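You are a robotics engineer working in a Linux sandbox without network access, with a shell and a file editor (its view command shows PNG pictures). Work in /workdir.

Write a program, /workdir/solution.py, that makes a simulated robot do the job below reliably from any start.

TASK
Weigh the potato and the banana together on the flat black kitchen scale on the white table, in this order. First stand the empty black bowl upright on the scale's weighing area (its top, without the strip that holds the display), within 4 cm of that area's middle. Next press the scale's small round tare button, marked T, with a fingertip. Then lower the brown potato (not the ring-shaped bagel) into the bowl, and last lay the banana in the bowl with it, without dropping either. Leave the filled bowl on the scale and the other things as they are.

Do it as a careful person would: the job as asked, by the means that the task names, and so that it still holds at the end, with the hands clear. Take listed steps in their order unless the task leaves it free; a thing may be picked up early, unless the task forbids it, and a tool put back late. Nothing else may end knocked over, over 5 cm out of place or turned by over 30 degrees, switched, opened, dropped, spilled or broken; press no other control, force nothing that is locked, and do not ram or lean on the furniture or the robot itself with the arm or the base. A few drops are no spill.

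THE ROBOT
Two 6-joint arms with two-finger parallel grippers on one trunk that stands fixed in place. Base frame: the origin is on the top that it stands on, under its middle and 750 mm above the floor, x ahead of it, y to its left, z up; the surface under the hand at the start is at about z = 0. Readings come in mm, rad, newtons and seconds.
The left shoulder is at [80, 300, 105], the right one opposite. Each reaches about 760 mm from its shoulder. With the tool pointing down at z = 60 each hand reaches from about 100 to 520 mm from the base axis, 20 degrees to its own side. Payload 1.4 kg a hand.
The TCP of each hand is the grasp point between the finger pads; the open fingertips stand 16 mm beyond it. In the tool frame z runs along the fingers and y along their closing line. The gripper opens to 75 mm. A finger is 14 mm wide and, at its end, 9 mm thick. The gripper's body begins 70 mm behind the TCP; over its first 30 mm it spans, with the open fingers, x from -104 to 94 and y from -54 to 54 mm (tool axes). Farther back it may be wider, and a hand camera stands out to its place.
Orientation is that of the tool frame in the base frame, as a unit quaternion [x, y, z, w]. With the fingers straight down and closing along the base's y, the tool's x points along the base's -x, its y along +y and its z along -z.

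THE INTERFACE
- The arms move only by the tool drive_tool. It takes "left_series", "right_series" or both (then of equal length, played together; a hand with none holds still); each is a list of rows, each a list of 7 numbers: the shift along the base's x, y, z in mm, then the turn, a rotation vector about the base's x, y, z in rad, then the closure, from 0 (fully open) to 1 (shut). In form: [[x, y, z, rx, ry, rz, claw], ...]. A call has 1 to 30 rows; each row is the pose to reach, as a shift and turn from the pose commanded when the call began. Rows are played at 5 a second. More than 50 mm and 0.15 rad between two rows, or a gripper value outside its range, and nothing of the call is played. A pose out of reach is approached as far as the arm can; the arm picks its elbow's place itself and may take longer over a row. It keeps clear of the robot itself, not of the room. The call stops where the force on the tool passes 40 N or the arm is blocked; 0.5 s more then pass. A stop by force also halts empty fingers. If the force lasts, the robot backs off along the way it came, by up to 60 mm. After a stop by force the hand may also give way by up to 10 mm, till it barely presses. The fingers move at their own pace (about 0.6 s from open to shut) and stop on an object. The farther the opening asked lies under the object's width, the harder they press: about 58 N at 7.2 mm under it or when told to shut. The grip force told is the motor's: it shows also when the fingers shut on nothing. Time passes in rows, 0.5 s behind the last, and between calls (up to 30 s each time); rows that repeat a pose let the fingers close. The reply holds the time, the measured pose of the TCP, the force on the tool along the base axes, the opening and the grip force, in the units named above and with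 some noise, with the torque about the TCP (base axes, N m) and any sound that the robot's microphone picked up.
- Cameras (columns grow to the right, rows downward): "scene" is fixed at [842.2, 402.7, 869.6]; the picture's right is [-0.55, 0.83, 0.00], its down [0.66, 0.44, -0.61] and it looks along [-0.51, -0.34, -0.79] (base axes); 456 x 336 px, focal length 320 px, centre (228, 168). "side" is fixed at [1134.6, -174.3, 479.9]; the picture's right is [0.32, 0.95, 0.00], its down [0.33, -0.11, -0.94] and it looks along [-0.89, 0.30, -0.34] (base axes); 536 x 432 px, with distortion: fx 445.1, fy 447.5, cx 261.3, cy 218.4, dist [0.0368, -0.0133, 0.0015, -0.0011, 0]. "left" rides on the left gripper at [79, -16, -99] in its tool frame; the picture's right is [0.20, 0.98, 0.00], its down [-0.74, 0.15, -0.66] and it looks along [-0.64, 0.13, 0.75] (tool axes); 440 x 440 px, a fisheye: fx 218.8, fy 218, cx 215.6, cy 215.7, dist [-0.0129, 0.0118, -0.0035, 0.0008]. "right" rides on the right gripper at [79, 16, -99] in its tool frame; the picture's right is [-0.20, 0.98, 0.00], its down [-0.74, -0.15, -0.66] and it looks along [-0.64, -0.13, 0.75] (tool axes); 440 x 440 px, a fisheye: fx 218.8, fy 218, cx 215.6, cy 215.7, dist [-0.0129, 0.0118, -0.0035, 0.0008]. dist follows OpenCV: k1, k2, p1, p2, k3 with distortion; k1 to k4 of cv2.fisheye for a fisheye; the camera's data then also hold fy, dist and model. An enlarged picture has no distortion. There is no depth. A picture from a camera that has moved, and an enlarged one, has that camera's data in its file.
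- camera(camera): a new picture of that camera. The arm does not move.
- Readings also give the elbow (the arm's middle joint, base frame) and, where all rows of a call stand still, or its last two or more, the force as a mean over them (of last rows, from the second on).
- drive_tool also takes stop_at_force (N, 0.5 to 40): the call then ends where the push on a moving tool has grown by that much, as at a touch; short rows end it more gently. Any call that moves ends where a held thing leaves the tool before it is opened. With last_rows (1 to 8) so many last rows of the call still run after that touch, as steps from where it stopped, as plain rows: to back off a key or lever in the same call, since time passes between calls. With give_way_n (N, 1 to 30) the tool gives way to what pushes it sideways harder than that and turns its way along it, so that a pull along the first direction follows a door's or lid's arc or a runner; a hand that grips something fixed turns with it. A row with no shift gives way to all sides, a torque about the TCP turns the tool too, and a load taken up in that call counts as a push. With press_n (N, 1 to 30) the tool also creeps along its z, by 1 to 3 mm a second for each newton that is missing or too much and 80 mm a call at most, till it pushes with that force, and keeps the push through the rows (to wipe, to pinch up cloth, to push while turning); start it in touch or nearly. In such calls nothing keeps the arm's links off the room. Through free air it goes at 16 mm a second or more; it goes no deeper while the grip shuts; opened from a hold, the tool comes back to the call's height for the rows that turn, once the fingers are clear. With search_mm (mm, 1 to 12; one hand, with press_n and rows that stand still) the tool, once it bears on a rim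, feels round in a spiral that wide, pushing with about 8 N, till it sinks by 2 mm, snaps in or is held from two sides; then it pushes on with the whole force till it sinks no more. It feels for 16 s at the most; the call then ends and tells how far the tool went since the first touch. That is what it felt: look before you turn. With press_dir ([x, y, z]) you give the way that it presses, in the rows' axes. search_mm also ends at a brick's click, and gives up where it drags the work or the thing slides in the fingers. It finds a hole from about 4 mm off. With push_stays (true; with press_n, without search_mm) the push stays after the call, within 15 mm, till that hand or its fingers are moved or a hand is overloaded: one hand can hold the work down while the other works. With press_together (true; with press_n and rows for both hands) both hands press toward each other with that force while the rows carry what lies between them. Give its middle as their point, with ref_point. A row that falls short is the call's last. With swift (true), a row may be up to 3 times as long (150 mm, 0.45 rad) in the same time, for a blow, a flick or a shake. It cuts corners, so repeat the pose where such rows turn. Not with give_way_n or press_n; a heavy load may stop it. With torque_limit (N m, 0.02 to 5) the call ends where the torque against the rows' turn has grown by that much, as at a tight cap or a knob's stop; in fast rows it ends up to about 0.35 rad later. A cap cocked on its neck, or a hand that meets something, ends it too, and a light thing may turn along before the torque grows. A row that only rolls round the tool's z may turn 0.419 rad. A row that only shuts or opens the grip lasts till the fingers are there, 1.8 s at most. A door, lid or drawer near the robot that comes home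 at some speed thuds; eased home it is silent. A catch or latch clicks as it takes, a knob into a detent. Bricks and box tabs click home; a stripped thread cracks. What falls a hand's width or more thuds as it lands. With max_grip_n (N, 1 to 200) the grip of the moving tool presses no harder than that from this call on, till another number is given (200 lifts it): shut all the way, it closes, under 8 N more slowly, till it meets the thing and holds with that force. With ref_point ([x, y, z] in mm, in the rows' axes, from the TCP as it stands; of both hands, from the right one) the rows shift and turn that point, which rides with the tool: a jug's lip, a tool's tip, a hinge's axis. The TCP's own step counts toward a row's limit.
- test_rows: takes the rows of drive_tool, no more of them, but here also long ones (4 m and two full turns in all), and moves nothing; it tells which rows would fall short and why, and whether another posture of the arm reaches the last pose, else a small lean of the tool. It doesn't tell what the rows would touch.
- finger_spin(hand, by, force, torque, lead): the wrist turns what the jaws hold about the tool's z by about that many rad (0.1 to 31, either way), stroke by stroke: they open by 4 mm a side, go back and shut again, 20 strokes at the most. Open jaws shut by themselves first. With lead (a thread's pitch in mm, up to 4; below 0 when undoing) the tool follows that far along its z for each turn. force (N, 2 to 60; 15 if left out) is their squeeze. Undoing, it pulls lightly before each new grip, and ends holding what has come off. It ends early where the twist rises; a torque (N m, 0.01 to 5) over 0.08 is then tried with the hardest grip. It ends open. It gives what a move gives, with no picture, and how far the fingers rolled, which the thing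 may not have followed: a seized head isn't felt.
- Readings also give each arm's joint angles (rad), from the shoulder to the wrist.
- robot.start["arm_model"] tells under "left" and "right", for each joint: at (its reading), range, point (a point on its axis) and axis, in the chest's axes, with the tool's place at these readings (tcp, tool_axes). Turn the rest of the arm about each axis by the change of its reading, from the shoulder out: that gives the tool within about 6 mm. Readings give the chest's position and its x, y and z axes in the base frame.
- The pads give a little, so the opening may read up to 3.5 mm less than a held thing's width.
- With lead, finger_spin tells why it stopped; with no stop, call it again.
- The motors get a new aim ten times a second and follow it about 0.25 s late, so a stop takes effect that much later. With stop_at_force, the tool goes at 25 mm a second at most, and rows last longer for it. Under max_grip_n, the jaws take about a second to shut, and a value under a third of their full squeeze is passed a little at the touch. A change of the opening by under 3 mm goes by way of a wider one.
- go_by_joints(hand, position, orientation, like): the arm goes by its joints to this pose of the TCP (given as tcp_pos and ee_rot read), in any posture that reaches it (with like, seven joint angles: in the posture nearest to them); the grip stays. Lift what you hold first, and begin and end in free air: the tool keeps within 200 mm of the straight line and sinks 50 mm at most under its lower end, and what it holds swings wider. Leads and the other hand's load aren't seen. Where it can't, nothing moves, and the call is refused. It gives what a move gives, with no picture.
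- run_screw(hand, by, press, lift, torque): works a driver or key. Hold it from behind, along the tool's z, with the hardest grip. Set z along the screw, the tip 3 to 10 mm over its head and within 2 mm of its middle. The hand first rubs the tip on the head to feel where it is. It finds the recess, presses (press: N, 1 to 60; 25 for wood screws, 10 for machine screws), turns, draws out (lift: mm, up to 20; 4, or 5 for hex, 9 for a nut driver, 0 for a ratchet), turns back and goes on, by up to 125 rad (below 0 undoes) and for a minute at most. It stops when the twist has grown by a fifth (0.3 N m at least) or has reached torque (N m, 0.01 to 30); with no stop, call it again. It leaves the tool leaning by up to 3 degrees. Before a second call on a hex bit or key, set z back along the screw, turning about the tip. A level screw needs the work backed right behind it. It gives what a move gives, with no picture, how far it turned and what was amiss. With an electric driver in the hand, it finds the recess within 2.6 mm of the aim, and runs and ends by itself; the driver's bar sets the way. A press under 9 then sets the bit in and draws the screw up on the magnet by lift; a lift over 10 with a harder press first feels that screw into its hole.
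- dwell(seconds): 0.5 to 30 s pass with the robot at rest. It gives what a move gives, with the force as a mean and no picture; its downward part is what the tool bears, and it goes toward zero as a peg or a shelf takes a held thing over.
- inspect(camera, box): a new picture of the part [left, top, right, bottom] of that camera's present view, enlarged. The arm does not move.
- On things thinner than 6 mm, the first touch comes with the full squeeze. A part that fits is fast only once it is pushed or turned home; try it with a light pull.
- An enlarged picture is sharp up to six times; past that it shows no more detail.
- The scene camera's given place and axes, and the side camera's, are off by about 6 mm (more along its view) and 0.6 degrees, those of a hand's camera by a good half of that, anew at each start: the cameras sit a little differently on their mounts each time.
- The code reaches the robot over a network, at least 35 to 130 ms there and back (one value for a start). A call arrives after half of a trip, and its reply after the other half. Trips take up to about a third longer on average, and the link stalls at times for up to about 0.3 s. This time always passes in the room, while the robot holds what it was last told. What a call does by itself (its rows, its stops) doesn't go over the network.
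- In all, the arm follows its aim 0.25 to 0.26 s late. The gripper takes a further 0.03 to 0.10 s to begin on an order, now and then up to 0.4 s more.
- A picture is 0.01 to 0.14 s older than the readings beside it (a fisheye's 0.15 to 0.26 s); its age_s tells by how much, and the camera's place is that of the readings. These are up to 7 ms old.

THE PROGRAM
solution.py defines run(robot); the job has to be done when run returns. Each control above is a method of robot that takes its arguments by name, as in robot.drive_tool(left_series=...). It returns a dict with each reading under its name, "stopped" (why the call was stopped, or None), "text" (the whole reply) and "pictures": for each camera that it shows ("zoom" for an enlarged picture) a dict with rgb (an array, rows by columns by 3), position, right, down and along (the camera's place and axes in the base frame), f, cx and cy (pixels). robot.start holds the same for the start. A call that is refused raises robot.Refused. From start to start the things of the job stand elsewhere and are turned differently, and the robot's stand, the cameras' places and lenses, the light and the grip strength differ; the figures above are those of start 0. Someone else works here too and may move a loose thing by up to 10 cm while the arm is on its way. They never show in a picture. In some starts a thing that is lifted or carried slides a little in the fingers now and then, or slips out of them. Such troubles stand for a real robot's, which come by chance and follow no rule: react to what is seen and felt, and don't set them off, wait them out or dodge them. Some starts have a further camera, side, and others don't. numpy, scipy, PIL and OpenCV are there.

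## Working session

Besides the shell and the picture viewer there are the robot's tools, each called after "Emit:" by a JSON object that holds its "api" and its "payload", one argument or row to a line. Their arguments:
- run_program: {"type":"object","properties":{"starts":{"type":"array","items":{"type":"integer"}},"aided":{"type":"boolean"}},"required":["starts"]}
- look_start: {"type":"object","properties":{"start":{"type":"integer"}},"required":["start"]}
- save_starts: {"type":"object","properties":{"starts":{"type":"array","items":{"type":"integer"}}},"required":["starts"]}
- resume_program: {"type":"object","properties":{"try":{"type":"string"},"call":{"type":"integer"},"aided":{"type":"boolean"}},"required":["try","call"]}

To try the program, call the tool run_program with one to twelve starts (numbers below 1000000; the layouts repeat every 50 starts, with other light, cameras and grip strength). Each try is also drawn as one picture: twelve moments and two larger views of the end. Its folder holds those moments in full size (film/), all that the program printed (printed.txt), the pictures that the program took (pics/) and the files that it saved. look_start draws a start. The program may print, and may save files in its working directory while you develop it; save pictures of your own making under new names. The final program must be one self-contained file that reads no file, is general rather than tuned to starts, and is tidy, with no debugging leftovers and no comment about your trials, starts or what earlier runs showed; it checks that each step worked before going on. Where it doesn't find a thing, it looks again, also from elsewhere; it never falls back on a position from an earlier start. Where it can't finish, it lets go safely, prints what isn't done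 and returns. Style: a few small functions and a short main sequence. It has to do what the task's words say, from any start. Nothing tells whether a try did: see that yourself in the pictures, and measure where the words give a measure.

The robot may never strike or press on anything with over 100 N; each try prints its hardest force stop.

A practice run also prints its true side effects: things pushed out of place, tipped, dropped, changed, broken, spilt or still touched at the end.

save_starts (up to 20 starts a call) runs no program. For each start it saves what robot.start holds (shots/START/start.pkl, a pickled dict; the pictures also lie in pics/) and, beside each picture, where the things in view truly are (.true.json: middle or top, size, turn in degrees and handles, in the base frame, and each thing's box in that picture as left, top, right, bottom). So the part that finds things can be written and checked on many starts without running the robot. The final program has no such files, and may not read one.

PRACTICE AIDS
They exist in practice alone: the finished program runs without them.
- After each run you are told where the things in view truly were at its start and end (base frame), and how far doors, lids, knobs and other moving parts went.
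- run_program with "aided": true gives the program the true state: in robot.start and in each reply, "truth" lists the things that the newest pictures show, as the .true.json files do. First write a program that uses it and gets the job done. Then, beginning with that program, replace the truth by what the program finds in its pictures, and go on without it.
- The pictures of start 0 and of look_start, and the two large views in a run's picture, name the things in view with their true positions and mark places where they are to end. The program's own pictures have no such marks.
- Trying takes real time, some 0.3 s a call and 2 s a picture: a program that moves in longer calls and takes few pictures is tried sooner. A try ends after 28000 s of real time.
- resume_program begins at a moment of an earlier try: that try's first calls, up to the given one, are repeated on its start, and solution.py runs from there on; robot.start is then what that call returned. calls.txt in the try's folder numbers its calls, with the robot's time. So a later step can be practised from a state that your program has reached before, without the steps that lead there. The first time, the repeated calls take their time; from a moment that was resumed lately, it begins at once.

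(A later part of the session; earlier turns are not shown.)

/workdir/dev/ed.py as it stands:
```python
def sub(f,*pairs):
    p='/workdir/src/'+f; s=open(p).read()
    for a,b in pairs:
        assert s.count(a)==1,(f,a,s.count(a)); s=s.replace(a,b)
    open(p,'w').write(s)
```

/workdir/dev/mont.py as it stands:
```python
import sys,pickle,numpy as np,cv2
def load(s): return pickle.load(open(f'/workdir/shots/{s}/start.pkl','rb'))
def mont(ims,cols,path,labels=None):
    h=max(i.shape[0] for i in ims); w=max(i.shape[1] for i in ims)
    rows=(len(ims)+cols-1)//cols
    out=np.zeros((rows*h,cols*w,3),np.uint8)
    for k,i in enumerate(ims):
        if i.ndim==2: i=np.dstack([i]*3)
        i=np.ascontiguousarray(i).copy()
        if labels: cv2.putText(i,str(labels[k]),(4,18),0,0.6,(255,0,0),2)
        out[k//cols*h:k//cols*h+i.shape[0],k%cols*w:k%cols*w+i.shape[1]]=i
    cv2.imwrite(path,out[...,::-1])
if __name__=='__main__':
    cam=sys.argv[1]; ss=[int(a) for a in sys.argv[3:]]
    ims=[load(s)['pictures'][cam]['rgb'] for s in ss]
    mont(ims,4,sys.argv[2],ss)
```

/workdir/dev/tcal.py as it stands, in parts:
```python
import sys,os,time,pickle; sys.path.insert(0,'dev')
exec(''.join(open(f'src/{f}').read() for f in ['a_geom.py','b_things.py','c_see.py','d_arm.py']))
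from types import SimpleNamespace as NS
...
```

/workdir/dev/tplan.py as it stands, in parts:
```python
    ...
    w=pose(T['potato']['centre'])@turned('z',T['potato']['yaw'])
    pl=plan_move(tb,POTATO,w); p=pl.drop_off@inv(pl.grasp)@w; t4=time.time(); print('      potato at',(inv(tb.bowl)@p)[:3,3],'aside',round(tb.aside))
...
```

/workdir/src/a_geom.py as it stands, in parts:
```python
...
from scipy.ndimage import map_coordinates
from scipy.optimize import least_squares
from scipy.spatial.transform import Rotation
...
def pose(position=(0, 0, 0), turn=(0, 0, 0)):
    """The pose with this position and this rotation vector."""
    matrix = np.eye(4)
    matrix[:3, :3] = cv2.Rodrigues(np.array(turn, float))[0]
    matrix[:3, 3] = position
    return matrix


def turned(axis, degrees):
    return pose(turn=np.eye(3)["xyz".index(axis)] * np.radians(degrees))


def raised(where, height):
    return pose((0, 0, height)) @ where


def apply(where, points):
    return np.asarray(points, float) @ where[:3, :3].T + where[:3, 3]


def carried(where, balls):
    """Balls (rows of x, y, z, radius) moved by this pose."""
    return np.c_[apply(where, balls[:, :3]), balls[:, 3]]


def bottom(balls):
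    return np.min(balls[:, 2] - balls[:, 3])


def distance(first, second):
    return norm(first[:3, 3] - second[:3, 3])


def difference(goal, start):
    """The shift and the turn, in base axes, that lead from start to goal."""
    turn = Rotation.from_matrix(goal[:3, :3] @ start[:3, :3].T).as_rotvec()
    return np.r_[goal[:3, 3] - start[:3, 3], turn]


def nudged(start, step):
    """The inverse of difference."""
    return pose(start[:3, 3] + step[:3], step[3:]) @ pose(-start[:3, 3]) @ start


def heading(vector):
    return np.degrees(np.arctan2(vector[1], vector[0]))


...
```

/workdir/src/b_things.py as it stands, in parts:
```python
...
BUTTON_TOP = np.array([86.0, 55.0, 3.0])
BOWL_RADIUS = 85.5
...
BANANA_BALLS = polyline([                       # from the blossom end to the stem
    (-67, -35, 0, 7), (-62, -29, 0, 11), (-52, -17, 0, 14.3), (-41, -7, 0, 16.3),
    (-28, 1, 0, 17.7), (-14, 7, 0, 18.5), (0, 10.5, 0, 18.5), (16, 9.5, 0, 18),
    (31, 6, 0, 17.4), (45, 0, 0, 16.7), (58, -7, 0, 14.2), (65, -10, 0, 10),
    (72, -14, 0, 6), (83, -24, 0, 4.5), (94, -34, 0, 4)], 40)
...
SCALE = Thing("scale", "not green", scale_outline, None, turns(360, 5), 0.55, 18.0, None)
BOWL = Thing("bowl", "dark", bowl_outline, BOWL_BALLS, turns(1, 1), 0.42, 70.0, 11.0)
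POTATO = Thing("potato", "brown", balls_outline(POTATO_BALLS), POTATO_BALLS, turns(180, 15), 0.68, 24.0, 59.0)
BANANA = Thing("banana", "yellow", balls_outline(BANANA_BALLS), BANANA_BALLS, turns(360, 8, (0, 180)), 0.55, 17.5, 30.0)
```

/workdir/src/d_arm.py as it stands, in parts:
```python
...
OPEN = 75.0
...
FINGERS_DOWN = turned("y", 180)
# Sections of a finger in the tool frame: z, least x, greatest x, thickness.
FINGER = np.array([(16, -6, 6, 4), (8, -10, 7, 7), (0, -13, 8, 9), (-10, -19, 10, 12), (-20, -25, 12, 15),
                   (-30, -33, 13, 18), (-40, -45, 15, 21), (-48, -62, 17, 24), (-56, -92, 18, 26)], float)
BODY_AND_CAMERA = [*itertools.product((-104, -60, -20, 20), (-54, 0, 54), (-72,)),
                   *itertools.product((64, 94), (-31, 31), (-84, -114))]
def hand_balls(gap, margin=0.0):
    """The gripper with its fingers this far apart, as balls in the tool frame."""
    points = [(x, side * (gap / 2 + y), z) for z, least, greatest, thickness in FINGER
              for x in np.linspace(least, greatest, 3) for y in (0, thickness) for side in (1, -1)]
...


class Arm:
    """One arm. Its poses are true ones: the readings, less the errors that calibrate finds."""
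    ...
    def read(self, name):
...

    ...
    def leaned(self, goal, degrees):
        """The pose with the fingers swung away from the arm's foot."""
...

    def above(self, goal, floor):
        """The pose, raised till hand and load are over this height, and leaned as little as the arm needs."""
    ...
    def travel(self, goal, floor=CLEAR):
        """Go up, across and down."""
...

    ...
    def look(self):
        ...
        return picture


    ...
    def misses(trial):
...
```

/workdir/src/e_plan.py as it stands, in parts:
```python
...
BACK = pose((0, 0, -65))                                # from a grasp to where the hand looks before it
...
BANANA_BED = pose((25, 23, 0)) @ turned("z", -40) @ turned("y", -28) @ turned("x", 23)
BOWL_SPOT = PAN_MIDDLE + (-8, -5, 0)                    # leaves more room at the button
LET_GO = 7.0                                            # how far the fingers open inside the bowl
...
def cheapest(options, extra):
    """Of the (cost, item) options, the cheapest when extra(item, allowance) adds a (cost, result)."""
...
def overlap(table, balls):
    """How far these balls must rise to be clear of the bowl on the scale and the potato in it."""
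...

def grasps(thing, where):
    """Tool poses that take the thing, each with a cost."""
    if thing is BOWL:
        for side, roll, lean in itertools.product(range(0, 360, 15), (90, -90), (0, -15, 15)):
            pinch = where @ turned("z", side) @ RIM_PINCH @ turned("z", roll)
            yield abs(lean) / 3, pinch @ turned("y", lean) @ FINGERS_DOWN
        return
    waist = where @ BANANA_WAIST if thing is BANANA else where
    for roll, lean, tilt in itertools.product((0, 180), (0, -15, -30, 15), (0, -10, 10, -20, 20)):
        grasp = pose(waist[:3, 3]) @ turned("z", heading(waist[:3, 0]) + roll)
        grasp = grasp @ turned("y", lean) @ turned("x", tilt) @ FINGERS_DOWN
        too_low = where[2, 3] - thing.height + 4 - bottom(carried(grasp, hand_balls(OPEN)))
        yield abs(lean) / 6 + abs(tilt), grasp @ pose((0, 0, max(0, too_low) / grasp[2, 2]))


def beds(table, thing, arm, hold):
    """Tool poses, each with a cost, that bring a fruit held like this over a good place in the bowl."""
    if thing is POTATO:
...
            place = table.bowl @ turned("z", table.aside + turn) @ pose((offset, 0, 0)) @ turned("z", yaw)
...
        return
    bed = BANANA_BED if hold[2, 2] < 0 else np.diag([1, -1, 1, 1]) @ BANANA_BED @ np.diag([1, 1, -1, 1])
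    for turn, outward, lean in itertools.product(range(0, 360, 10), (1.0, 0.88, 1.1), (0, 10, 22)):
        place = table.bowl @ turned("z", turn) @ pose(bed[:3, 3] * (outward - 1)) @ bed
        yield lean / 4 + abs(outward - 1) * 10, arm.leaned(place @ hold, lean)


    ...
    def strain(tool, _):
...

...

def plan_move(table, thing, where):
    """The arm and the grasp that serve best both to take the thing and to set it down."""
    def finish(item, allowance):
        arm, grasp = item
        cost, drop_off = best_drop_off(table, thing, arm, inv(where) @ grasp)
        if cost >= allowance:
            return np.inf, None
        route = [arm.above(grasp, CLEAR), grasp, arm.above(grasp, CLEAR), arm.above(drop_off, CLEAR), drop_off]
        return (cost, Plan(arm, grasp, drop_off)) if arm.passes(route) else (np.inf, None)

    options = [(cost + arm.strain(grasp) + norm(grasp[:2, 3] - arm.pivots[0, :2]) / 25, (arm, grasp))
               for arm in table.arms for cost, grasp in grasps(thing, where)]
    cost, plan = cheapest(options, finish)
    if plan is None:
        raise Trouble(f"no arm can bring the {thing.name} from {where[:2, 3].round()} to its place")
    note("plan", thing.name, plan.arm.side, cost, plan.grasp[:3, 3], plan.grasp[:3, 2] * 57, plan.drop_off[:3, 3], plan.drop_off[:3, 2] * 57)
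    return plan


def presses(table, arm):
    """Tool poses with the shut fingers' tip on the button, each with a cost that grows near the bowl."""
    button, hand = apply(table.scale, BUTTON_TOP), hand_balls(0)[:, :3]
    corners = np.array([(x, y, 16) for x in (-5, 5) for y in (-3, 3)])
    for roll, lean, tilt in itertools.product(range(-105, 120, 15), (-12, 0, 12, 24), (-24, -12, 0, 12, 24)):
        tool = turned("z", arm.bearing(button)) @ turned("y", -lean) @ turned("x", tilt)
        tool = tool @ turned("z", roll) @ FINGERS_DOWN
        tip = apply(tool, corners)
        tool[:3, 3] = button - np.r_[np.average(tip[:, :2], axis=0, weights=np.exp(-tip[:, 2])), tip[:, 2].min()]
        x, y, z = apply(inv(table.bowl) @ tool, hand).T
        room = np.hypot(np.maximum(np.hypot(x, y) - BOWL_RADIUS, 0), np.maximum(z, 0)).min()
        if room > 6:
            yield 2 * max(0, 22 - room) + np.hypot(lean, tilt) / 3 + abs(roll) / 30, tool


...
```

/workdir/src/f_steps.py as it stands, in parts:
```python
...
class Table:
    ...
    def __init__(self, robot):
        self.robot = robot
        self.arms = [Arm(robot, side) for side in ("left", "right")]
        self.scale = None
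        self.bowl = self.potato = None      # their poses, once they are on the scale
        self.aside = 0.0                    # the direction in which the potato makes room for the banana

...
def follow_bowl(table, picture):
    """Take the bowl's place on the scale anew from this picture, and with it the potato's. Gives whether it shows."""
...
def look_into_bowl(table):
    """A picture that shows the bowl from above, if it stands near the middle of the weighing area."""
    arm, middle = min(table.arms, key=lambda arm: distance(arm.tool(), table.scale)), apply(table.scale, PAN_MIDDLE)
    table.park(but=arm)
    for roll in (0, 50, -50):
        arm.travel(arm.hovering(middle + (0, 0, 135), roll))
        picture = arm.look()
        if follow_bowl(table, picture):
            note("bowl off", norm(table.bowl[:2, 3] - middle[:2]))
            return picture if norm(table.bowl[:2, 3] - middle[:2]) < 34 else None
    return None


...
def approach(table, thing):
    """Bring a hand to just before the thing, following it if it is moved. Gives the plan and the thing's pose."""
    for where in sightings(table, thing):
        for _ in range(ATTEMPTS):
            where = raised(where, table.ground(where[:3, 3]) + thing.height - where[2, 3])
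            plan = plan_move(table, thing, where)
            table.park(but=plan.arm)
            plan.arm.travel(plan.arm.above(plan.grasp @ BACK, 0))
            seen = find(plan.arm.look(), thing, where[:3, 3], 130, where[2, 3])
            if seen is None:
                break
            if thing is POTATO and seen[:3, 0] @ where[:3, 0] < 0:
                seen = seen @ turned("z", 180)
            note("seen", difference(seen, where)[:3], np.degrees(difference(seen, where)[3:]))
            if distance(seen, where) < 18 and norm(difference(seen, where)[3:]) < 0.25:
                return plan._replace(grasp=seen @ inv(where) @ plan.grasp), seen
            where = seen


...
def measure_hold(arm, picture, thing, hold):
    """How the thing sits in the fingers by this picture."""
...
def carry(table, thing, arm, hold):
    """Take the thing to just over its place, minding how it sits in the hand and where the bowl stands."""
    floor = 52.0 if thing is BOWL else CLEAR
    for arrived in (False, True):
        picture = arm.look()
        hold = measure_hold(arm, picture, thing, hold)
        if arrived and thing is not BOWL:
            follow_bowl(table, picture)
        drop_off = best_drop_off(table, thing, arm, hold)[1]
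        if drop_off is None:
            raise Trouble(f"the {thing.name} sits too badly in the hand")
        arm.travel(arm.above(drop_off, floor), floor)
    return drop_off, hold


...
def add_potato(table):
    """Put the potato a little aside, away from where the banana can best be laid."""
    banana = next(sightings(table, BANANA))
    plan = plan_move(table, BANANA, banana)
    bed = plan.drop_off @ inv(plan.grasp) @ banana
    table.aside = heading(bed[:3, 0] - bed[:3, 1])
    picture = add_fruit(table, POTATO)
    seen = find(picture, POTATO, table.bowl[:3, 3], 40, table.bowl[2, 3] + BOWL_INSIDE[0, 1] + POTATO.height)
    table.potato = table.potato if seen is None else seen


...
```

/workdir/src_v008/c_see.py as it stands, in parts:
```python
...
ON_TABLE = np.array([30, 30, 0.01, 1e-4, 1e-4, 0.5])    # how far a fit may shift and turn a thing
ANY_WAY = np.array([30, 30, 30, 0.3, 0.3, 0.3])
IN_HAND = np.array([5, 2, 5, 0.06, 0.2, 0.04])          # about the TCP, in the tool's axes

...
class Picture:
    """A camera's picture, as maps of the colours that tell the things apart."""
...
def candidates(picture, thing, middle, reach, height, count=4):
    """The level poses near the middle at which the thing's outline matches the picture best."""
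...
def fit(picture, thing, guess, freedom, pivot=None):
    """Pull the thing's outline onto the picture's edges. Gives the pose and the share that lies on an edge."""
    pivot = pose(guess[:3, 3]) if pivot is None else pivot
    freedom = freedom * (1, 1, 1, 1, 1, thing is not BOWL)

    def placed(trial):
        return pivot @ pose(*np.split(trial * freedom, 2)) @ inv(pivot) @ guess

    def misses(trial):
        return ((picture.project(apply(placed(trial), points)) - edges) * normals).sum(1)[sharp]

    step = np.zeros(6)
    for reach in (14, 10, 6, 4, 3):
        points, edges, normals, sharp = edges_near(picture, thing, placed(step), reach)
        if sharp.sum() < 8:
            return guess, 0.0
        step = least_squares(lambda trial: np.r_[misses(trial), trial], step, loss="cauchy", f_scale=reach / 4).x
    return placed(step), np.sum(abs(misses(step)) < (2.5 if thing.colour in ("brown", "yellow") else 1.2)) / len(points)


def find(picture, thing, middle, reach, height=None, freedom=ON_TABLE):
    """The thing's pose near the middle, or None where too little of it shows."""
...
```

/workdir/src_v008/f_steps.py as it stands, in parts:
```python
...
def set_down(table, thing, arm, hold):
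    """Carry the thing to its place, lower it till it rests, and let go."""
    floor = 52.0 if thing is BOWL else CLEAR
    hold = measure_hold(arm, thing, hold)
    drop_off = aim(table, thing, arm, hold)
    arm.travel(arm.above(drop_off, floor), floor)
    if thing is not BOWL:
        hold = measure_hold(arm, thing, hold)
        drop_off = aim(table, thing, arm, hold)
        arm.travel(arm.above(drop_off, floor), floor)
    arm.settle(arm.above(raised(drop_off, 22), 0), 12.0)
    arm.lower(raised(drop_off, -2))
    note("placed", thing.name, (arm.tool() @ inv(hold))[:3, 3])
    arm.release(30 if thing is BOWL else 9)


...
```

```bash
cd /workdir/dev; cat > x3.py <<'E'
from ed import sub
sub('c_see.py',
 ('''ANY_WAY = np.array''','''NEAR_TABLE = np.array([30, 30, 3, 0.025, 0.025, 0.5])
ANY_WAY = np.array'''),
 ("IN_HAND = np.array([5, 2, 5, 0.06, 0.2, 0.04]) ","IN_HAND = np.array([6, 3, 6, 0.10, 0.2, 0.06]) "),
 ('''f_scale=reach / 4).x
''','''f_scale=reach / 4).x
    if abs(step).max() > 3:
        return guess, 0.0
'''))
E
python3 x3.py; cat > x4.py <<'E'
from lib import *
for d,i,side,data,P,tool,truth,op,frame in pickle.load(open('/workdir/dev/looks.pkl','rb')):
    t=truth['takeout bowl']; w=pose(apply(frame,t['centre'])+(0,0,35))
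    if distance(w,tool)>150 or 5<op<15 or t['centre'][2]>45: continue
    p=Picture(data); p.pose=P; s=''
    fits=[fit(p,BOWL,g,NEAR_TABLE) for g in candidates(p,BOWL,w[:3,3],130,70)]
    fits.sort(key=lambda x:-x[1])
    print(d[2:],'%3d'%i,*['%2.0f %s |'%(s*100,(difference(f,w)*[1,1,1,57,57,57])[:5].round()) for f,s in fits if s>0.3])
E
python3 x4.py
```

```text
9_start1  34 89 [-3.  1. -2. -0.  1.] | 69 [  1. -13.  -8.   3.  -1.] |
9_start1  41 89 [-3.  0. -2. -0.  1.] | 66 [  1. -14.  -8.   2.  -2.] |
9_start1  48 95 [-3.  0. -2. -0.  1.] | 95 [-3.  0. -2. -0.  1.] | 94 [-3.  0. -2. -0.  1.] |
9_start1  53 81 [-3.  0. -2. -0.  1.] | 79 [-2. -1. -2.  0.  1.] | 67 [ 7. -2. -6. -2.  2.] |
9_start1  68 82 [-3.  3. -2. -0.  0.] | 82 [-3.  3. -2. -0.  0.] |
9_start1  72 79 [-2.  0. -2. -0.  1.] | 48 [  89. -154.   -8.    3.   -0.] |
9_start1  87 88 [-3.  1. -2. -0.  1.] | 88 [-3.  1. -2. -0.  1.] | 80 [-2. -1. -3.  0.  0.] |
9_start1 107 91 [-3.  0. -2. -0.  1.] | 78 [ 7. -1. -7. -2.  2.] | 65 [  1. -12.  -7.   3.  -1.] |
9_start2  34 87 [-1.  4.  2.  0. -1.] | 62 [17. -5. -1.  2.  3.] |
9_start3  33 66 [ 3.  3.  2.  0. -0.] | 61 [17. -4. -0.  1.  2.] |
9_start3  38 78 [ 3.  3.  1. -0. -1.] | 52 [ 23. -11.  -4.   2.   2.] |
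9_start9  33 98 [ 3. -0. -3.  0. -0.] | 67 [ 7. 11. -7. -3. -1.] |
9_start9  39 92 [ 3. -1. -4.  0. -0.] | 84 [ 6.  3. -5. -1. -0.] |
9_start10  32 66 [-2.  3. -1.  0. -1.] |
9_start14  34 94 [-7.  4.  5.  1. -0.] | 94 [-6.  3.  5.  1. -0.] |
8_start4  33 81 [-5.  2. -2.  0. -1.] |
8_start6  33 94 [ 2. -3. -2.  0. -1.] | 80 [11.  5. -5. -2. -0.] |
8_start8  33 92 [ 5.  0. -3.  0. -0.] | 92 [ 5.  0. -4.  0. -0.] | 78 [ 7.  5. -5. -0. -0.] |
7_start0  34 92 [ 2.  6.  1.  0. -1.] |
7_start0  40 92 [ 2.  5.  1.  1. -0.] |
7_start0  43 93 [ 2.  4.  1.  1. -0.] | 71 [ 7. -6. -4.  4. -1.] |
7_start0  48 92 [ 2.  6.  1.  0. -0.] | 91 [ 2.  6.  1.  0. -0.] |
```

```bash
cd /workdir/dev; cat > x3.py <<'E'
from ed import sub
sub('c_see.py',
 ('''    if abs(step).max() > 3:
        return guess, 0.0
    return placed(step), np.sum(abs(misses(step)) < (2.5 if thing.colour in ("brown", "yellow") else 1.2)) / len(points)
''','''    on_edge = abs(misses(step)) < (2.5 if thing.colour in ("brown", "yellow") else 1.2)
    return placed(step), on_edge.sum() / len(points) - 0.02 * norm(step[2:5]) ** 2
'''))
sub('d_arm.py',
 ('''# Sections of a finger in the tool frame: z, least x, greatest x, thickness.
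FINGER = np.array([(16, -6, 6, 4), (8, -10, 7, 7), (0, -13, 8, 9), (-10, -19, 10, 12), (-20, -25, 12, 15),
                   (-30, -33, 13, 18), (-40, -45, 15, 21), (-48, -62, 17, 24), (-56, -92, 18, 26)], float)
''','''FINGER = np.linspace((16, -6, 6, 7), (-64, -104, 20, 31), 11)   # sections: z, least and greatest x, thickness
'''))
sub('e_plan.py',
 ("PAN_MIDDLE + (-8, -5, 0) ","PAN_MIDDLE + (-6, -4, 0) "),
 ('''def grasps(thing, where):''','''def room_beside_bowl(table, tool, gap):
    """How far the hand stays from the bowl on the scale."""
    if table.bowl is None:
        return np.inf
    x, y, z = apply(inv(table.bowl) @ tool, hand_balls(gap)[:, :3]).T
    return np.hypot(np.maximum(np.hypot(x, y) - BOWL_RADIUS, 0), np.maximum(z, 0)).min()


def grasps(table, thing, where):'''),
 ('''itertools.product((0, 180), (0, -15, -30, 15), (0, -10, 10, -20, 20)):''','''itertools.product((0, 180), (12, 0, -12, -22, -32), (0, -10, 10, -20, 20)):'''),
 ('''        too_low = where[2, 3] - thing.height + 4 - bottom(carried(grasp, hand_balls(OPEN)))
        yield abs(lean) / 6 + abs(tilt), grasp @ pose((0, 0, max(0, too_low) / grasp[2, 2]))
''','''        tip_height = where[2, 3] - thing.height + (10 if thing is POTATO else 4)
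        grasp = grasp @ pose((0, 0, max(0, tip_height - bottom(carried(grasp, hand_balls(OPEN)))) / grasp[2, 2]))
        room = min(room_beside_bowl(table, tool, OPEN) for tool in (grasp, grasp @ BACK))
        yield abs(lean) / 6 + abs(tilt) + 3 * max(0, 18 - room), grasp
'''),
 ('''        for turn, offset, yaw, lean in itertools.product((0, -20, 20), (10, 7, 4, 0), (90, -90), range(0, 40, 8)):
            place = table.bowl @ turned("z", table.aside + turn) @ pose((offset, 0, 0)) @ turned("z", yaw)
            yield abs(turn) / 3 + 10 - offset + lean / 8, arm.leaned(place @ hold, lean)
''','''        for turn, offset, along, yaw, lean in itertools.product(
                (0, -20, 20), (9, 6, 3, 0), (0, -8, 8), (90, -90), (0, 10, 20, 30)):
            place = table.bowl @ turned("z", table.aside + turn) @ pose((offset, along, 0)) @ turned("z", yaw)
            yield abs(turn) / 5 + (9 - offset) / 1.5 + abs(along) / 4 + lean / 6, arm.leaned(place @ hold, lean)
'''),
 ("grasps(thing, where)]","grasps(table, thing, where)]"),
 ('''    button, hand = apply(table.scale, BUTTON_TOP), hand_balls(0)[:, :3]
''','''    button = apply(table.scale, BUTTON_TOP)
'''),
 ('''        x, y, z = apply(inv(table.bowl) @ tool, hand).T
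        room = np.hypot(np.maximum(np.hypot(x, y) - BOWL_RADIUS, 0), np.maximum(z, 0)).min()
''','''        room = room_beside_bowl(table, tool, 0)
'''))
sub('f_steps.py',
 ('''            seen = find(plan.arm.look(), thing, where[:3, 3], 130, where[2, 3])
''','''            seen = find(plan.arm.look(), thing, where[:3, 3], 130, where[2, 3], NEAR_TABLE if thing is BOWL else ON_TABLE)
'''),
 ('''        picture = arm.look()
        hold = measure_hold(arm, picture, thing, hold)
        if arrived and thing is not BOWL:
            follow_bowl(table, picture)
''','''        if thing is not BOWL:
            picture = arm.look()
            hold = measure_hold(arm, picture, thing, hold)
            if arrived:
                follow_bowl(table, picture)
'''))
E
python3 x3.py; sed -i 's/^    pl=plan_move(tb,POTATO,w); p=/    pl=plan_move(tb,POTATO,w); print("      room",room_beside_bowl(tb,pl.grasp,75).round(),"clear",[round(overlap(tb,carried(pl.drop_off,hand_balls(66,m)))) for m in (2,4,6,8)]); p=/' tplan.py; ./build.sh; time python3 tplan.py 0 1 2 3 6 8 9 11 14 18| grep -v "plan bowl"
```

```text
start 0
    press left 27.2 [495.6  80.9  37.5] [  5.  -15.8 -54.5] 31.3
    plan banana left 12.5 [201.3 116.9  20.9] [ 11.8  -0.3 -55.8] [429.   30.4  90.4] [ 38.8  -7.8 -41. ]
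    plan potato right 20.0 [ 313.4 -203.7   26.9] [ 10.7  -5.2 -55.8] [379.3  15.7  49.2] [ 11.7   1.9 -55.8]
      room 80.0 clear [-4, 0, 5, 9]
      potato at [ -7.4  -4.2 -41.7] aside -81
    plan banana left 20.6 [201.3 116.9  20.9] [ 11.8  -0.3 -55.8] [436.9  18.4  95.3] [ 33.8 -20.6 -41. ]
      banana at [ 34.5  14.4 -10.7] times [3.  1.  1.2 2.9 4.9] 6
start 1
    press left 27.4 [511.  100.2  37.5] [  5.8 -15.5 -54.5] 34.2
    plan banana left 12.6 [223.9 132.   20.9] [ 11.8  -0.8 -55.8] [445.1  48.8  90.4] [ 38.8  -7.8 -41. ]
    plan potato right 22.4 [ 358.1 -155.6   26.9] [ -1.9  11.7 -55.8] [395.4  34.1  49.2] [ 11.7   1.9 -55.8]
      room 23.0 clear [-4, 0, 5, 9]
      potato at [ -7.4  -4.2 -41.7] aside -81
    plan banana left 20.7 [223.9 132.   20.9] [ 11.8  -0.8 -55.8] [453.   36.8  95.3] [ 33.8 -20.6 -41. ]
      banana at [ 34.5  14.4 -10.7] times [2.9 1.1 1.1 3.1 5. ] 7
start 2
    press left 25.9 [464.3  88.1  37.5] [  4.7 -15.9 -54.5] 30.4
    plan banana left 11.8 [177.6 118.8  20.9] [ 11.8  -0.7 -55.8] [398.6  36.   90.4] [ 38.8  -7.8 -41. ]
    plan potato right 32.5 [ 385.3 -124.    33.5] [ -7.9  -6.  -56.1] [350.3  17.1  58.1] [  8.2  -2.5 -56.3]
      room 23.0 clear [-6, -2, 0, 4]
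      potato at [ -5.3  -8.9 -39.4] aside -81
    plan banana left 15.6 [177.6 118.8  20.9] [ 11.8  -0.7 -55.8] [401.6  38.8  92.9] [ 38.8  -7.8 -41. ]
      banana at [ 25.  23. -13.] times [2.7 1.  1.3 3.2 3.9] 8
start 3
    press left 27.0 [460.9  30.9  37.5] [  3.  -16.3 -54.5] 24.2
    plan banana left 22.3 [178.5  62.7  20.9] [ 11.8  -0.8 -55.8] [394.9 -21.3  90.4] [ 38.8  -7.8 -41. ]
    plan potato right 71.4 [ 284.1 -176.2   34. ] [ 20.3  11.3 -52. ] [357.5 -32.9  63.2] [ 19.2  13.1 -52. ]
      room 11.0 clear [-2, 0, 4, 8]
      potato at [  7.9   1.3 -34.8] aside -81
    plan banana left 37.8 [178.5  62.7  20.9] [ 11.8  -0.8 -55.8] [400.4 -16.2 103.2] [ 38.8  -7.8 -41. ]
      banana at [27.5 25.3 -2.7] times [ 2.6  1.4  1.6  7.9 14.1] 6
start 6
    press left 19.8 [144.5 -47.7  37.8] [ 11.5   2.8 -55.8] -120.7
    plan banana right 27.1 [428.6 -84.3  27.5] [  0.6   9.9 -56.1] [297.4  23.5  96.9] [ 26.6  -5.2 -50.1]
    plan potato left 23.0 [404.4 238.9  26.9] [ 11.6   2.5 -55.8] [256.    1.   52.1] [ 17.   -6.1 -54.1]
      room 97.0 clear [-2, 0, 4, 8]
      potato at [  1.7  -9.3 -38.8] aside -81
    plan banana right 27.1 [428.6 -84.3  27.5] [  0.6   9.9 -56.1] [297.4  23.5  96.9] [ 26.6  -5.2 -50.1]
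      banana at [ 25.   23.  -15.5] times [2.5 0.6 1.7 2.8 2.3] 12
start 8
    press left 16.4 [134.3  55.8  38. ] [ 14.7  -7.6 -54.5] -57.7
    plan banana right 29.3 [422.8  18.6  27.5] [  0.6   9.9 -56.1] [280.8 141.6  96.9] [ 26.8   4.2 -50.1]
    plan potato left 35.0 [245.1 330.7  33.5] [ -6.4   7.6 -56.1] [247.4 103.9  59.4] [ 12.   -4.5 -55.5]
      room 49.0 clear [-5, -1, 3, 7]
      potato at [  3.7 -11.3 -38. ] aside -61
    plan banana right 29.3 [422.8  18.6  27.5] [  0.6   9.9 -56.1] [280.8 141.6  96.9] [ 26.8   4.2 -50.1]
      banana at [ 15.6  30.2 -15.5] times [2.8 0.9 2.6 3.6 2.8] 14
start 9
    press left 25.5 [122.7  59.7  37. ] [  0.  -0. -57.] -60.3
    plan banana right 29.0 [412.4  17.2  27.5] [  0.5   9.9 -56.1] [268.9 143.8  96.9] [ 26.8   4.2 -50.1]
    plan potato left 49.9 [235.5 365.4  40.8] [-14.   17.5 -52.4] [231.9 100.9  70.4] [  5.   -4.6 -56.6]
      room 76.0 clear [-4, 0, 4, 8]
      potato at [ -0.3 -17.3 -35.8] aside -61
    plan banana right 29.0 [412.4  17.2  27.5] [  0.5   9.9 -56.1] [268.9 143.8  96.9] [ 26.8   4.2 -50.1]
      banana at [ 15.6  30.2 -15.5] times [2.7 1.3 2.3 4.2 3. ] 16
start 11
    press left 28.7 [504.   40.1  37.8] [  4.  -16.1 -54.5] 42.3
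    plan banana left 14.3 [216.2  71.9  20.9] [ 11.8  -0.5 -55.8] [438.  -10.3  90.4] [ 38.8  -7.8 -41. ]
    plan potato right 27.5 [ 509.8 -214.6   26.9] [  4.6  10.9 -55.8] [388.4 -25.   49.2] [ 11.7   1.9 -55.8]
      room 42.0 clear [-4, 0, 5, 9]
      potato at [ -7.4  -4.2 -41.7] aside -81
    plan banana left 22.4 [216.2  71.9  20.9] [ 11.8  -0.5 -55.8] [446.  -22.3  95.3] [ 33.8 -20.6 -41. ]
      banana at [ 34.5  14.4 -10.7] times [3.  1.5 1.  2.7 6.9] 6
start 14
    press left 26.8 [511.9 145.7  37.5] [  7.1 -15.  -54.5] 39.2
    plan banana left 23.0 [225.9 178.8  20.9] [ 11.8  -0.7 -55.8] [445.5  95.5  90.4] [ 38.8  -7.8 -41. ]
    plan potato right 24.9 [ 410.8 -190.2   27.1] [ 21.    3.7 -52.8] [402.7  85.   49.1] [ 21.1   3.4 -52.8]
      room 121.0 clear [-5, -2, 2, 6]
      potato at [  0.   0. -42.] aside -81
    plan banana left 40.1 [225.9 178.8  20.9] [ 11.8  -0.7 -55.8] [453.   92.1 104.9] [ 36.9 -14.4 -41. ]
      banana at [31.5 20.1 -1. ] times [ 3.   1.1  3.6  4.  15.6] 7
start 18
    press left 27.4 [510.3  95.6  37.5] [  5.6 -15.6 -54.5] 33.6
    plan banana left 12.7 [225.1 127.7  20.9] [ 11.8  -0.8 -55.8] [444.2  44.4  90.4] [ 38.8  -7.8 -41. ]
    plan potato right 27.1 [ 495.8 -196.6   26.9] [  3.3  11.4 -55.8] [394.6  29.7  49.2] [ 11.7   1.9 -55.8]
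      room 56.0 clear [-4, 0, 5, 9]
      potato at [ -7.4  -4.2 -41.7] aside -81
    plan banana left 20.9 [225.1 127.7  20.9] [ 11.8  -0.8 -55.8] [452.1  32.4  95.3] [ 33.8 -20.6 -41. ]
      banana at [ 34.5  14.4 -10.7] times [3.3 1.4 1.5 3.3 5.6] 7
real	3m13.707s
user	3m11.355s
sys	0m2.263s
```

```bash
cd /workdir/dev; python3 - <<'E'
p='/workdir/src/e_plan.py'; s=open(p).read()
a=s.index('def beds('); b=s.index('def plan_move(')
s=s[:a]+'''def beds(table, thing):
    """Poses in which a fruit may go into the bowl, whatever their height."""
    if thing is POTATO:
        return [table.bowl @ pose(part * table.aside) @ turned("z", heading(table.aside) + yaw)
                for part in (0, 0.5, 1) for yaw in (90, 65, 115, -90, -65, -115)]
    return [table.bowl @ turned("z", turn) @ BANANA_BED for turn in range(0, 360, 12)]


def resting(table, thing, hold, tool):
    """The tool's pose at the height where the fruit comes to rest in the bowl, with a cost for how it lies."""
    fruit = carried(tool @ inv(hold), thing.balls)
    hand = carried(tool, hand_balls(thing.width + LET_GO, 4.0 if thing is POTATO else 2.0))
    touch, near, knock = (overlap(table, balls) for balls in (fruit, fruit + (0, 0, 0, 2.5), hand))
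    where = inv(table.bowl) @ tool @ inv(hold)
    cost = where[2, 3] + max(near, knock) + 2 * max(0, knock - touch)
    if thing is POTATO:
        cost += 40 + norm(where[:2, 3] - table.aside[:2]) / 2 + 10 * norm(where[2, :2])
    return cost + 12 * (thing is BANANA), raised(tool, max(touch, knock))


def best_drop_off(table, thing, arm, hold):
    """The least cost, and the tool's pose, for setting the thing down. hold is the tool's pose in the thing's frame."""
    if thing is BOWL:
        spot = raised(pose(apply(table.scale, BOWL_SPOT)), BOWL.height)
        options = [(abs(yaw) / 15, spot @ turned("z", yaw) @ hold) for yaw in range(-180, 180, 15)]
    else:
        mirror = np.diag([1, 1, -1, 1]) if hold[2, 2] > 0 else np.eye(4)    # it may lie on either side
        flip = np.diag([1, mirror[2, 2], 1, 1])
        options = [resting(table, thing, hold, arm.leaned(table.bowl @ flip @ inv(table.bowl) @ bed @ mirror @ hold, lean))
                   for bed in beds(table, thing) for lean in (0, 10, 22)]
    return cheapest(options, lambda tool, _: (arm.strain(tool) + arm.strain(raised(tool, 20)), tool))


def nestled(table, fruit, arm, hold, drop_off):
    """The drop-off, shifted and turned a little so that the fruit gets deeper and the fingers have more room."""
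    def option(step):
        cost, tool = resting(table, fruit, hold, nudged(drop_off, np.insert(step, 2, 0) * [1, 1, 0, 0.02, 0.02, 0.02]))
        return cost + norm(step) / 10 + min(arm.strain(tool), 1e3), tool

    options = {"initial_simplex": 4 * np.eye(6, 5, -1), "maxfev": 200}
    return option(minimize(lambda step: option(step)[0], np.zeros(5), method="Nelder-Mead", options=options).x)[1]


'''+s[b:]
open(p,'w').write(s)
E
cat > x3.py <<'E'
from ed import sub
sub('a_geom.py',("import least_squares","import least_squares, minimize"))
sub('e_plan.py',
 ('''        tip_height = where[2, 3] - thing.height + (10 if thing is POTATO else 4)
        grasp = grasp @ pose((0, 0, max(0, tip_height - bottom(carried(grasp, hand_balls(OPEN)))) / grasp[2, 2]))
''','''        too_low = where[2, 3] - thing.height + 4 - bottom(carried(grasp, hand_balls(OPEN)))
        grasp = grasp @ pose((0, 0, min(-3, too_low / grasp[2, 2])))
'''),
 ('''def beds(table, thing):
    """Poses in which a fruit may go into the bowl, whatever their height."""
''','''def beds(table, thing, flipped):
    """Poses in which a fruit may go into the bowl, whatever their height."""
'''),
 ('''    return [table.bowl @ turned("z", turn) @ BANANA_BED for turn in range(0, 360, 12)]
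''','''    bed = np.diag([1, -1, 1, 1]) @ BANANA_BED @ np.diag([1, 1, -1, 1]) if flipped else BANANA_BED
    return [table.bowl @ turned("z", turn) @ bed for turn in range(0, 360, 12)]
'''),
 ('''        mirror = np.diag([1, 1, -1, 1]) if hold[2, 2] > 0 else np.eye(4)    # it may lie on either side
        flip = np.diag([1, mirror[2, 2], 1, 1])
        options = [resting(table, thing, hold, arm.leaned(table.bowl @ flip @ inv(table.bowl) @ bed @ mirror @ hold, lean))
                   for bed in beds(table, thing) for lean in (0, 10, 22)]
''','''        options = [resting(table, thing, hold, arm.leaned(bed @ hold, lean))
                   for bed in beds(table, thing, hold[2, 2] > 0) for lean in (0, 10, 22)]
'''))
sub('f_steps.py',
 ("self.aside = 0.0                    # the direction in which the potato makes room for the banana","self.aside = np.zeros(3)            # how the potato is to lie off the bowl's middle"),
 ("    table.aside = heading(bed[:3, 0] - bed[:3, 1])\n","    table.aside = apply(turned(\"z\", heading(bed[:3, 0] - bed[:3, 1])), (10, 0, 0))\n"),
 ('''        arm.travel(arm.above(drop_off, floor), floor)
    return''','''        if thing is not BOWL:
            drop_off = nestled(table, thing, arm, hold, drop_off)
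        arm.travel(arm.above(drop_off, floor), floor)
    return'''))
E
python3 x3.py; cat > tplan.py <<'E'
from lay2 import *
import lib
lib.note=lambda *a: print('   ',*[('%.1f'%x if isinstance(x,float) else x) for x in a]) if a[0]=='plan' and a[1]!='bowl' else None
class R:
    def __init__(s,st): s.start=st; s.n=0
    def test_rows(s,**k): s.n+=1; return {'text':'ok'}
for s in map(int,sys.argv[1:]):
    st=load(s); T=truth(s); r=R(st); print('start',s)
    P=Picture(st['pictures']['scene'])
    q=lib.note; lib.note=lambda *a:None
    sc=find(P,SCALE,(330,0),300); ban=find(P,BANANA,(330,0),300)
    tb=NS(arms=[Arm(r,h) for h in('left','right')],scale=sc,bowl=raised(pose(apply(sc,BOWL_SPOT)),70),potato=None)
    t=time.time()
    pl=plan_move(tb,BANANA,ban); bed=pl.drop_off@inv(pl.grasp)@ban; tb.aside=apply(turned('z',heading(bed[:3,0]-bed[:3,1])),(10,0,0)); lib.note=q
    w=pose(T['potato']['centre'])@turned('z',T['potato']['yaw'])
    pl=plan_move(tb,POTATO,w); h=inv(w)@pl.grasp; d=nestled(tb,POTATO,pl.arm,h,pl.drop_off); p=d@inv(h)
    print('      room',room_beside_bowl(tb,pl.grasp,75).round(),'potato',(inv(tb.bowl)@pl.drop_off@inv(h))[:3,3],'->',(inv(tb.bowl)@p)[:3,3],'tilt',p[2,:2]*57,'aside',tb.aside[:2],d[:3,2]*57)
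    tb.potato=pose((*p[:2,3],46))@turned('z',heading(p[:3,0]))
    pl=plan_move(tb,BANANA,ban); h=inv(ban)@pl.grasp; d=nestled(tb,BANANA,pl.arm,h,pl.drop_off); W=inv(tb.bowl)@d@inv(h)
    print('      banana',(inv(tb.bowl)@pl.drop_off@inv(h))[:3,3],'->',W[:3,3],Rotation.from_matrix(W[:3,:3]).as_euler('ZYX',degrees=True),'ends',*apply(W,BANANA_BALLS[[0,-1],:3]).round(),'time %.0f'%(time.time()-t))
E
./build.sh; time python3 tplan.py 0 2 3 6 8 9 14
```

```text
start 0
    plan potato right 17.9 [ 313.4 -203.7   26.9] [ 10.7  -5.2 -55.8] [395.7  14.   51.4] [  8.6  18.3 -53.3]
      room 80.0 potato [  8.8  -5.1 -39.4] -> [  8.4  -5.4 -41.3] tilt [-1.1  5.2] aside [ 8.4 -5.4] [  5.9  12.6 -55.3]
    plan banana left 17.4 [201.3 116.9  20.9] [ 11.8  -0.3 -55.8] [407.5  62.   95.2] [ 31.8  23.6 -41. ]
      banana [ -0.4  34.  -10.7] -> [ -0.9  37.5 -13.9] [  6.5 -28.7  25.2] ends [-49.   0. -59.] [91. 17. 19.] time 6
start 2
    plan potato right 25.9 [ 384. -125.   27.] [  0.  -0. -57.] [364.   18.6  55.1] [ 14.7  15.5 -52.8]
      room 23.0 potato [  7.8  -6.3 -35.6] -> [  7.   -7.1 -38.6] tilt [-10.5   5.3] aside [ 7.1 -7.1] [  7.8   8.7 -55.8]
    plan banana left 17.1 [177.6 118.8  20.9] [ 11.8  -0.7 -55.8] [385.4  62.5  95.6] [ 36.   16.5 -41. ]
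      banana [  6.7  33.3 -10.3] -> [  3.9  36.9 -13.8] [ -0.2 -29.   24.6] ends [-48.   5. -59.] [93.  6. 19.] time 6
start 3
    plan potato right 70.3 [ 288.3 -177.7   34.3] [ -1.4  19.4 -53.6] [356.8 -32.9  65.1] [ -2.9  20.5 -53.1]
      room 12.0 potato [  3.    2.7 -33.1] -> [  7.1  -7.  -38.5] tilt [  8.7 -18. ] aside [ 7.1 -7. ] [ -1.2   8.8 -56.3]
    plan banana right 28.6 [177.1  64.7  28.2] [ 11.  -10.7 -54.9] [351.2  11.8  96.7] [ 23.4  26.2 -44.9]
      banana [-14.1  30.9 -15.5] -> [-14.9  32.1 -15.4] [ 32.4 -28.1  22.8] ends [-42. -23. -59.] [77. 53. 17.] time 11
start 6
    plan potato left 23.1 [403.9 238.8  26.8] [ 20.9   4.4 -52.8] [256.1  10.6  48.8] [-17.9 -11.7 -52.8]
      room 89.0 potato [ -0.   0. -42.] -> [  5.4  -8.4 -41.1] tilt [ 1.8 -6. ] aside [ 5.5 -8.4] [-12.3 -16.3 -53.2]
    plan banana right 26.4 [428.6 -84.3  27.5] [  0.6   9.9 -56.1] [288.2  39.5  96.9] [ 26.5   6.1 -50.1]
      banana [ 13.5  31.2 -15.5] -> [ 13.4  30.7 -16.2] [-14.9 -28.   21.6] ends [-46.  13. -59.] [ 91. -23.  17.] time 6
start 8
    plan potato left 37.5 [244.8 327.4  34.8] [ -4.   22.1 -52.4] [250.5 106.5  60. ] [  8.8   6.6 -55.9]
      room 25.0 potato [  6.6  -6.6 -39.6] -> [  7.1  -7.  -39.7] tilt [  1.4 -20.2] aside [ 7.1 -7. ] [  8.9   8.8 -55.6]
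    plan banana right 28.7 [422.8  18.6  27.5] [  0.6   9.9 -56.1] [271.9 150.3  96.9] [ 24.6  11.4 -50.1]
      banana [  6.7  33.3 -15.5] -> [  6.3  32.5 -16.3] [ -2.2 -28.   21.4] ends [-48.   2. -59.] [94. -2. 17.] time 8
start 9
    plan potato left 57.6 [230.4 374.7  34.3] [  3.  -19.3 -53.6] [237.  114.7  63.2] [ -1.8  -5.2 -56.7]
      room 125.0 potato [  2.8  -3.  -35.6] -> [  5.5  -8.4 -37.7] tilt [10.8 23.1] aside [ 5.5 -8.4] [ -1.9 -11.4 -55.8]
    plan banana right 28.3 [412.4  17.2  27.5] [  0.5   9.9 -56.1] [252.  157.1  96.9] [ 21.7  16.3 -50.1]
      banana [ -0.4  34.  -15.5] -> [ -0.4  33.8 -16.1] [  9.2 -28.   21.6] ends [-48.  -7. -59.] [92. 17. 17.] time 8
start 14
    plan potato right 23.9 [ 410.9 -190.2   26.8] [ 21.    3.7 -52.8] [403.3  84.2  48.8] [ 11.6  17.9 -52.8]
      room 121.0 potato [ -0.   0. -42.] -> [  8.4  -5.4 -41.1] tilt [-2.1 -6. ] aside [ 8.4 -5.5] [ 16.1  12.1 -53.3]
    plan banana left 26.1 [225.9 178.8  20.9] [ 11.8  -0.7 -55.8] [432.3 122.   92.9] [ 36.   16.5 -41. ]
      banana [  6.7  33.3 -13. ] -> [  7.4  35.1 -14.2] [ -4.1 -28.5  24.6] ends [-47.   7. -59.] [94. -2. 18.] time 8
real	1m16.612s
user	1m15.106s
sys	0m1.597s
```

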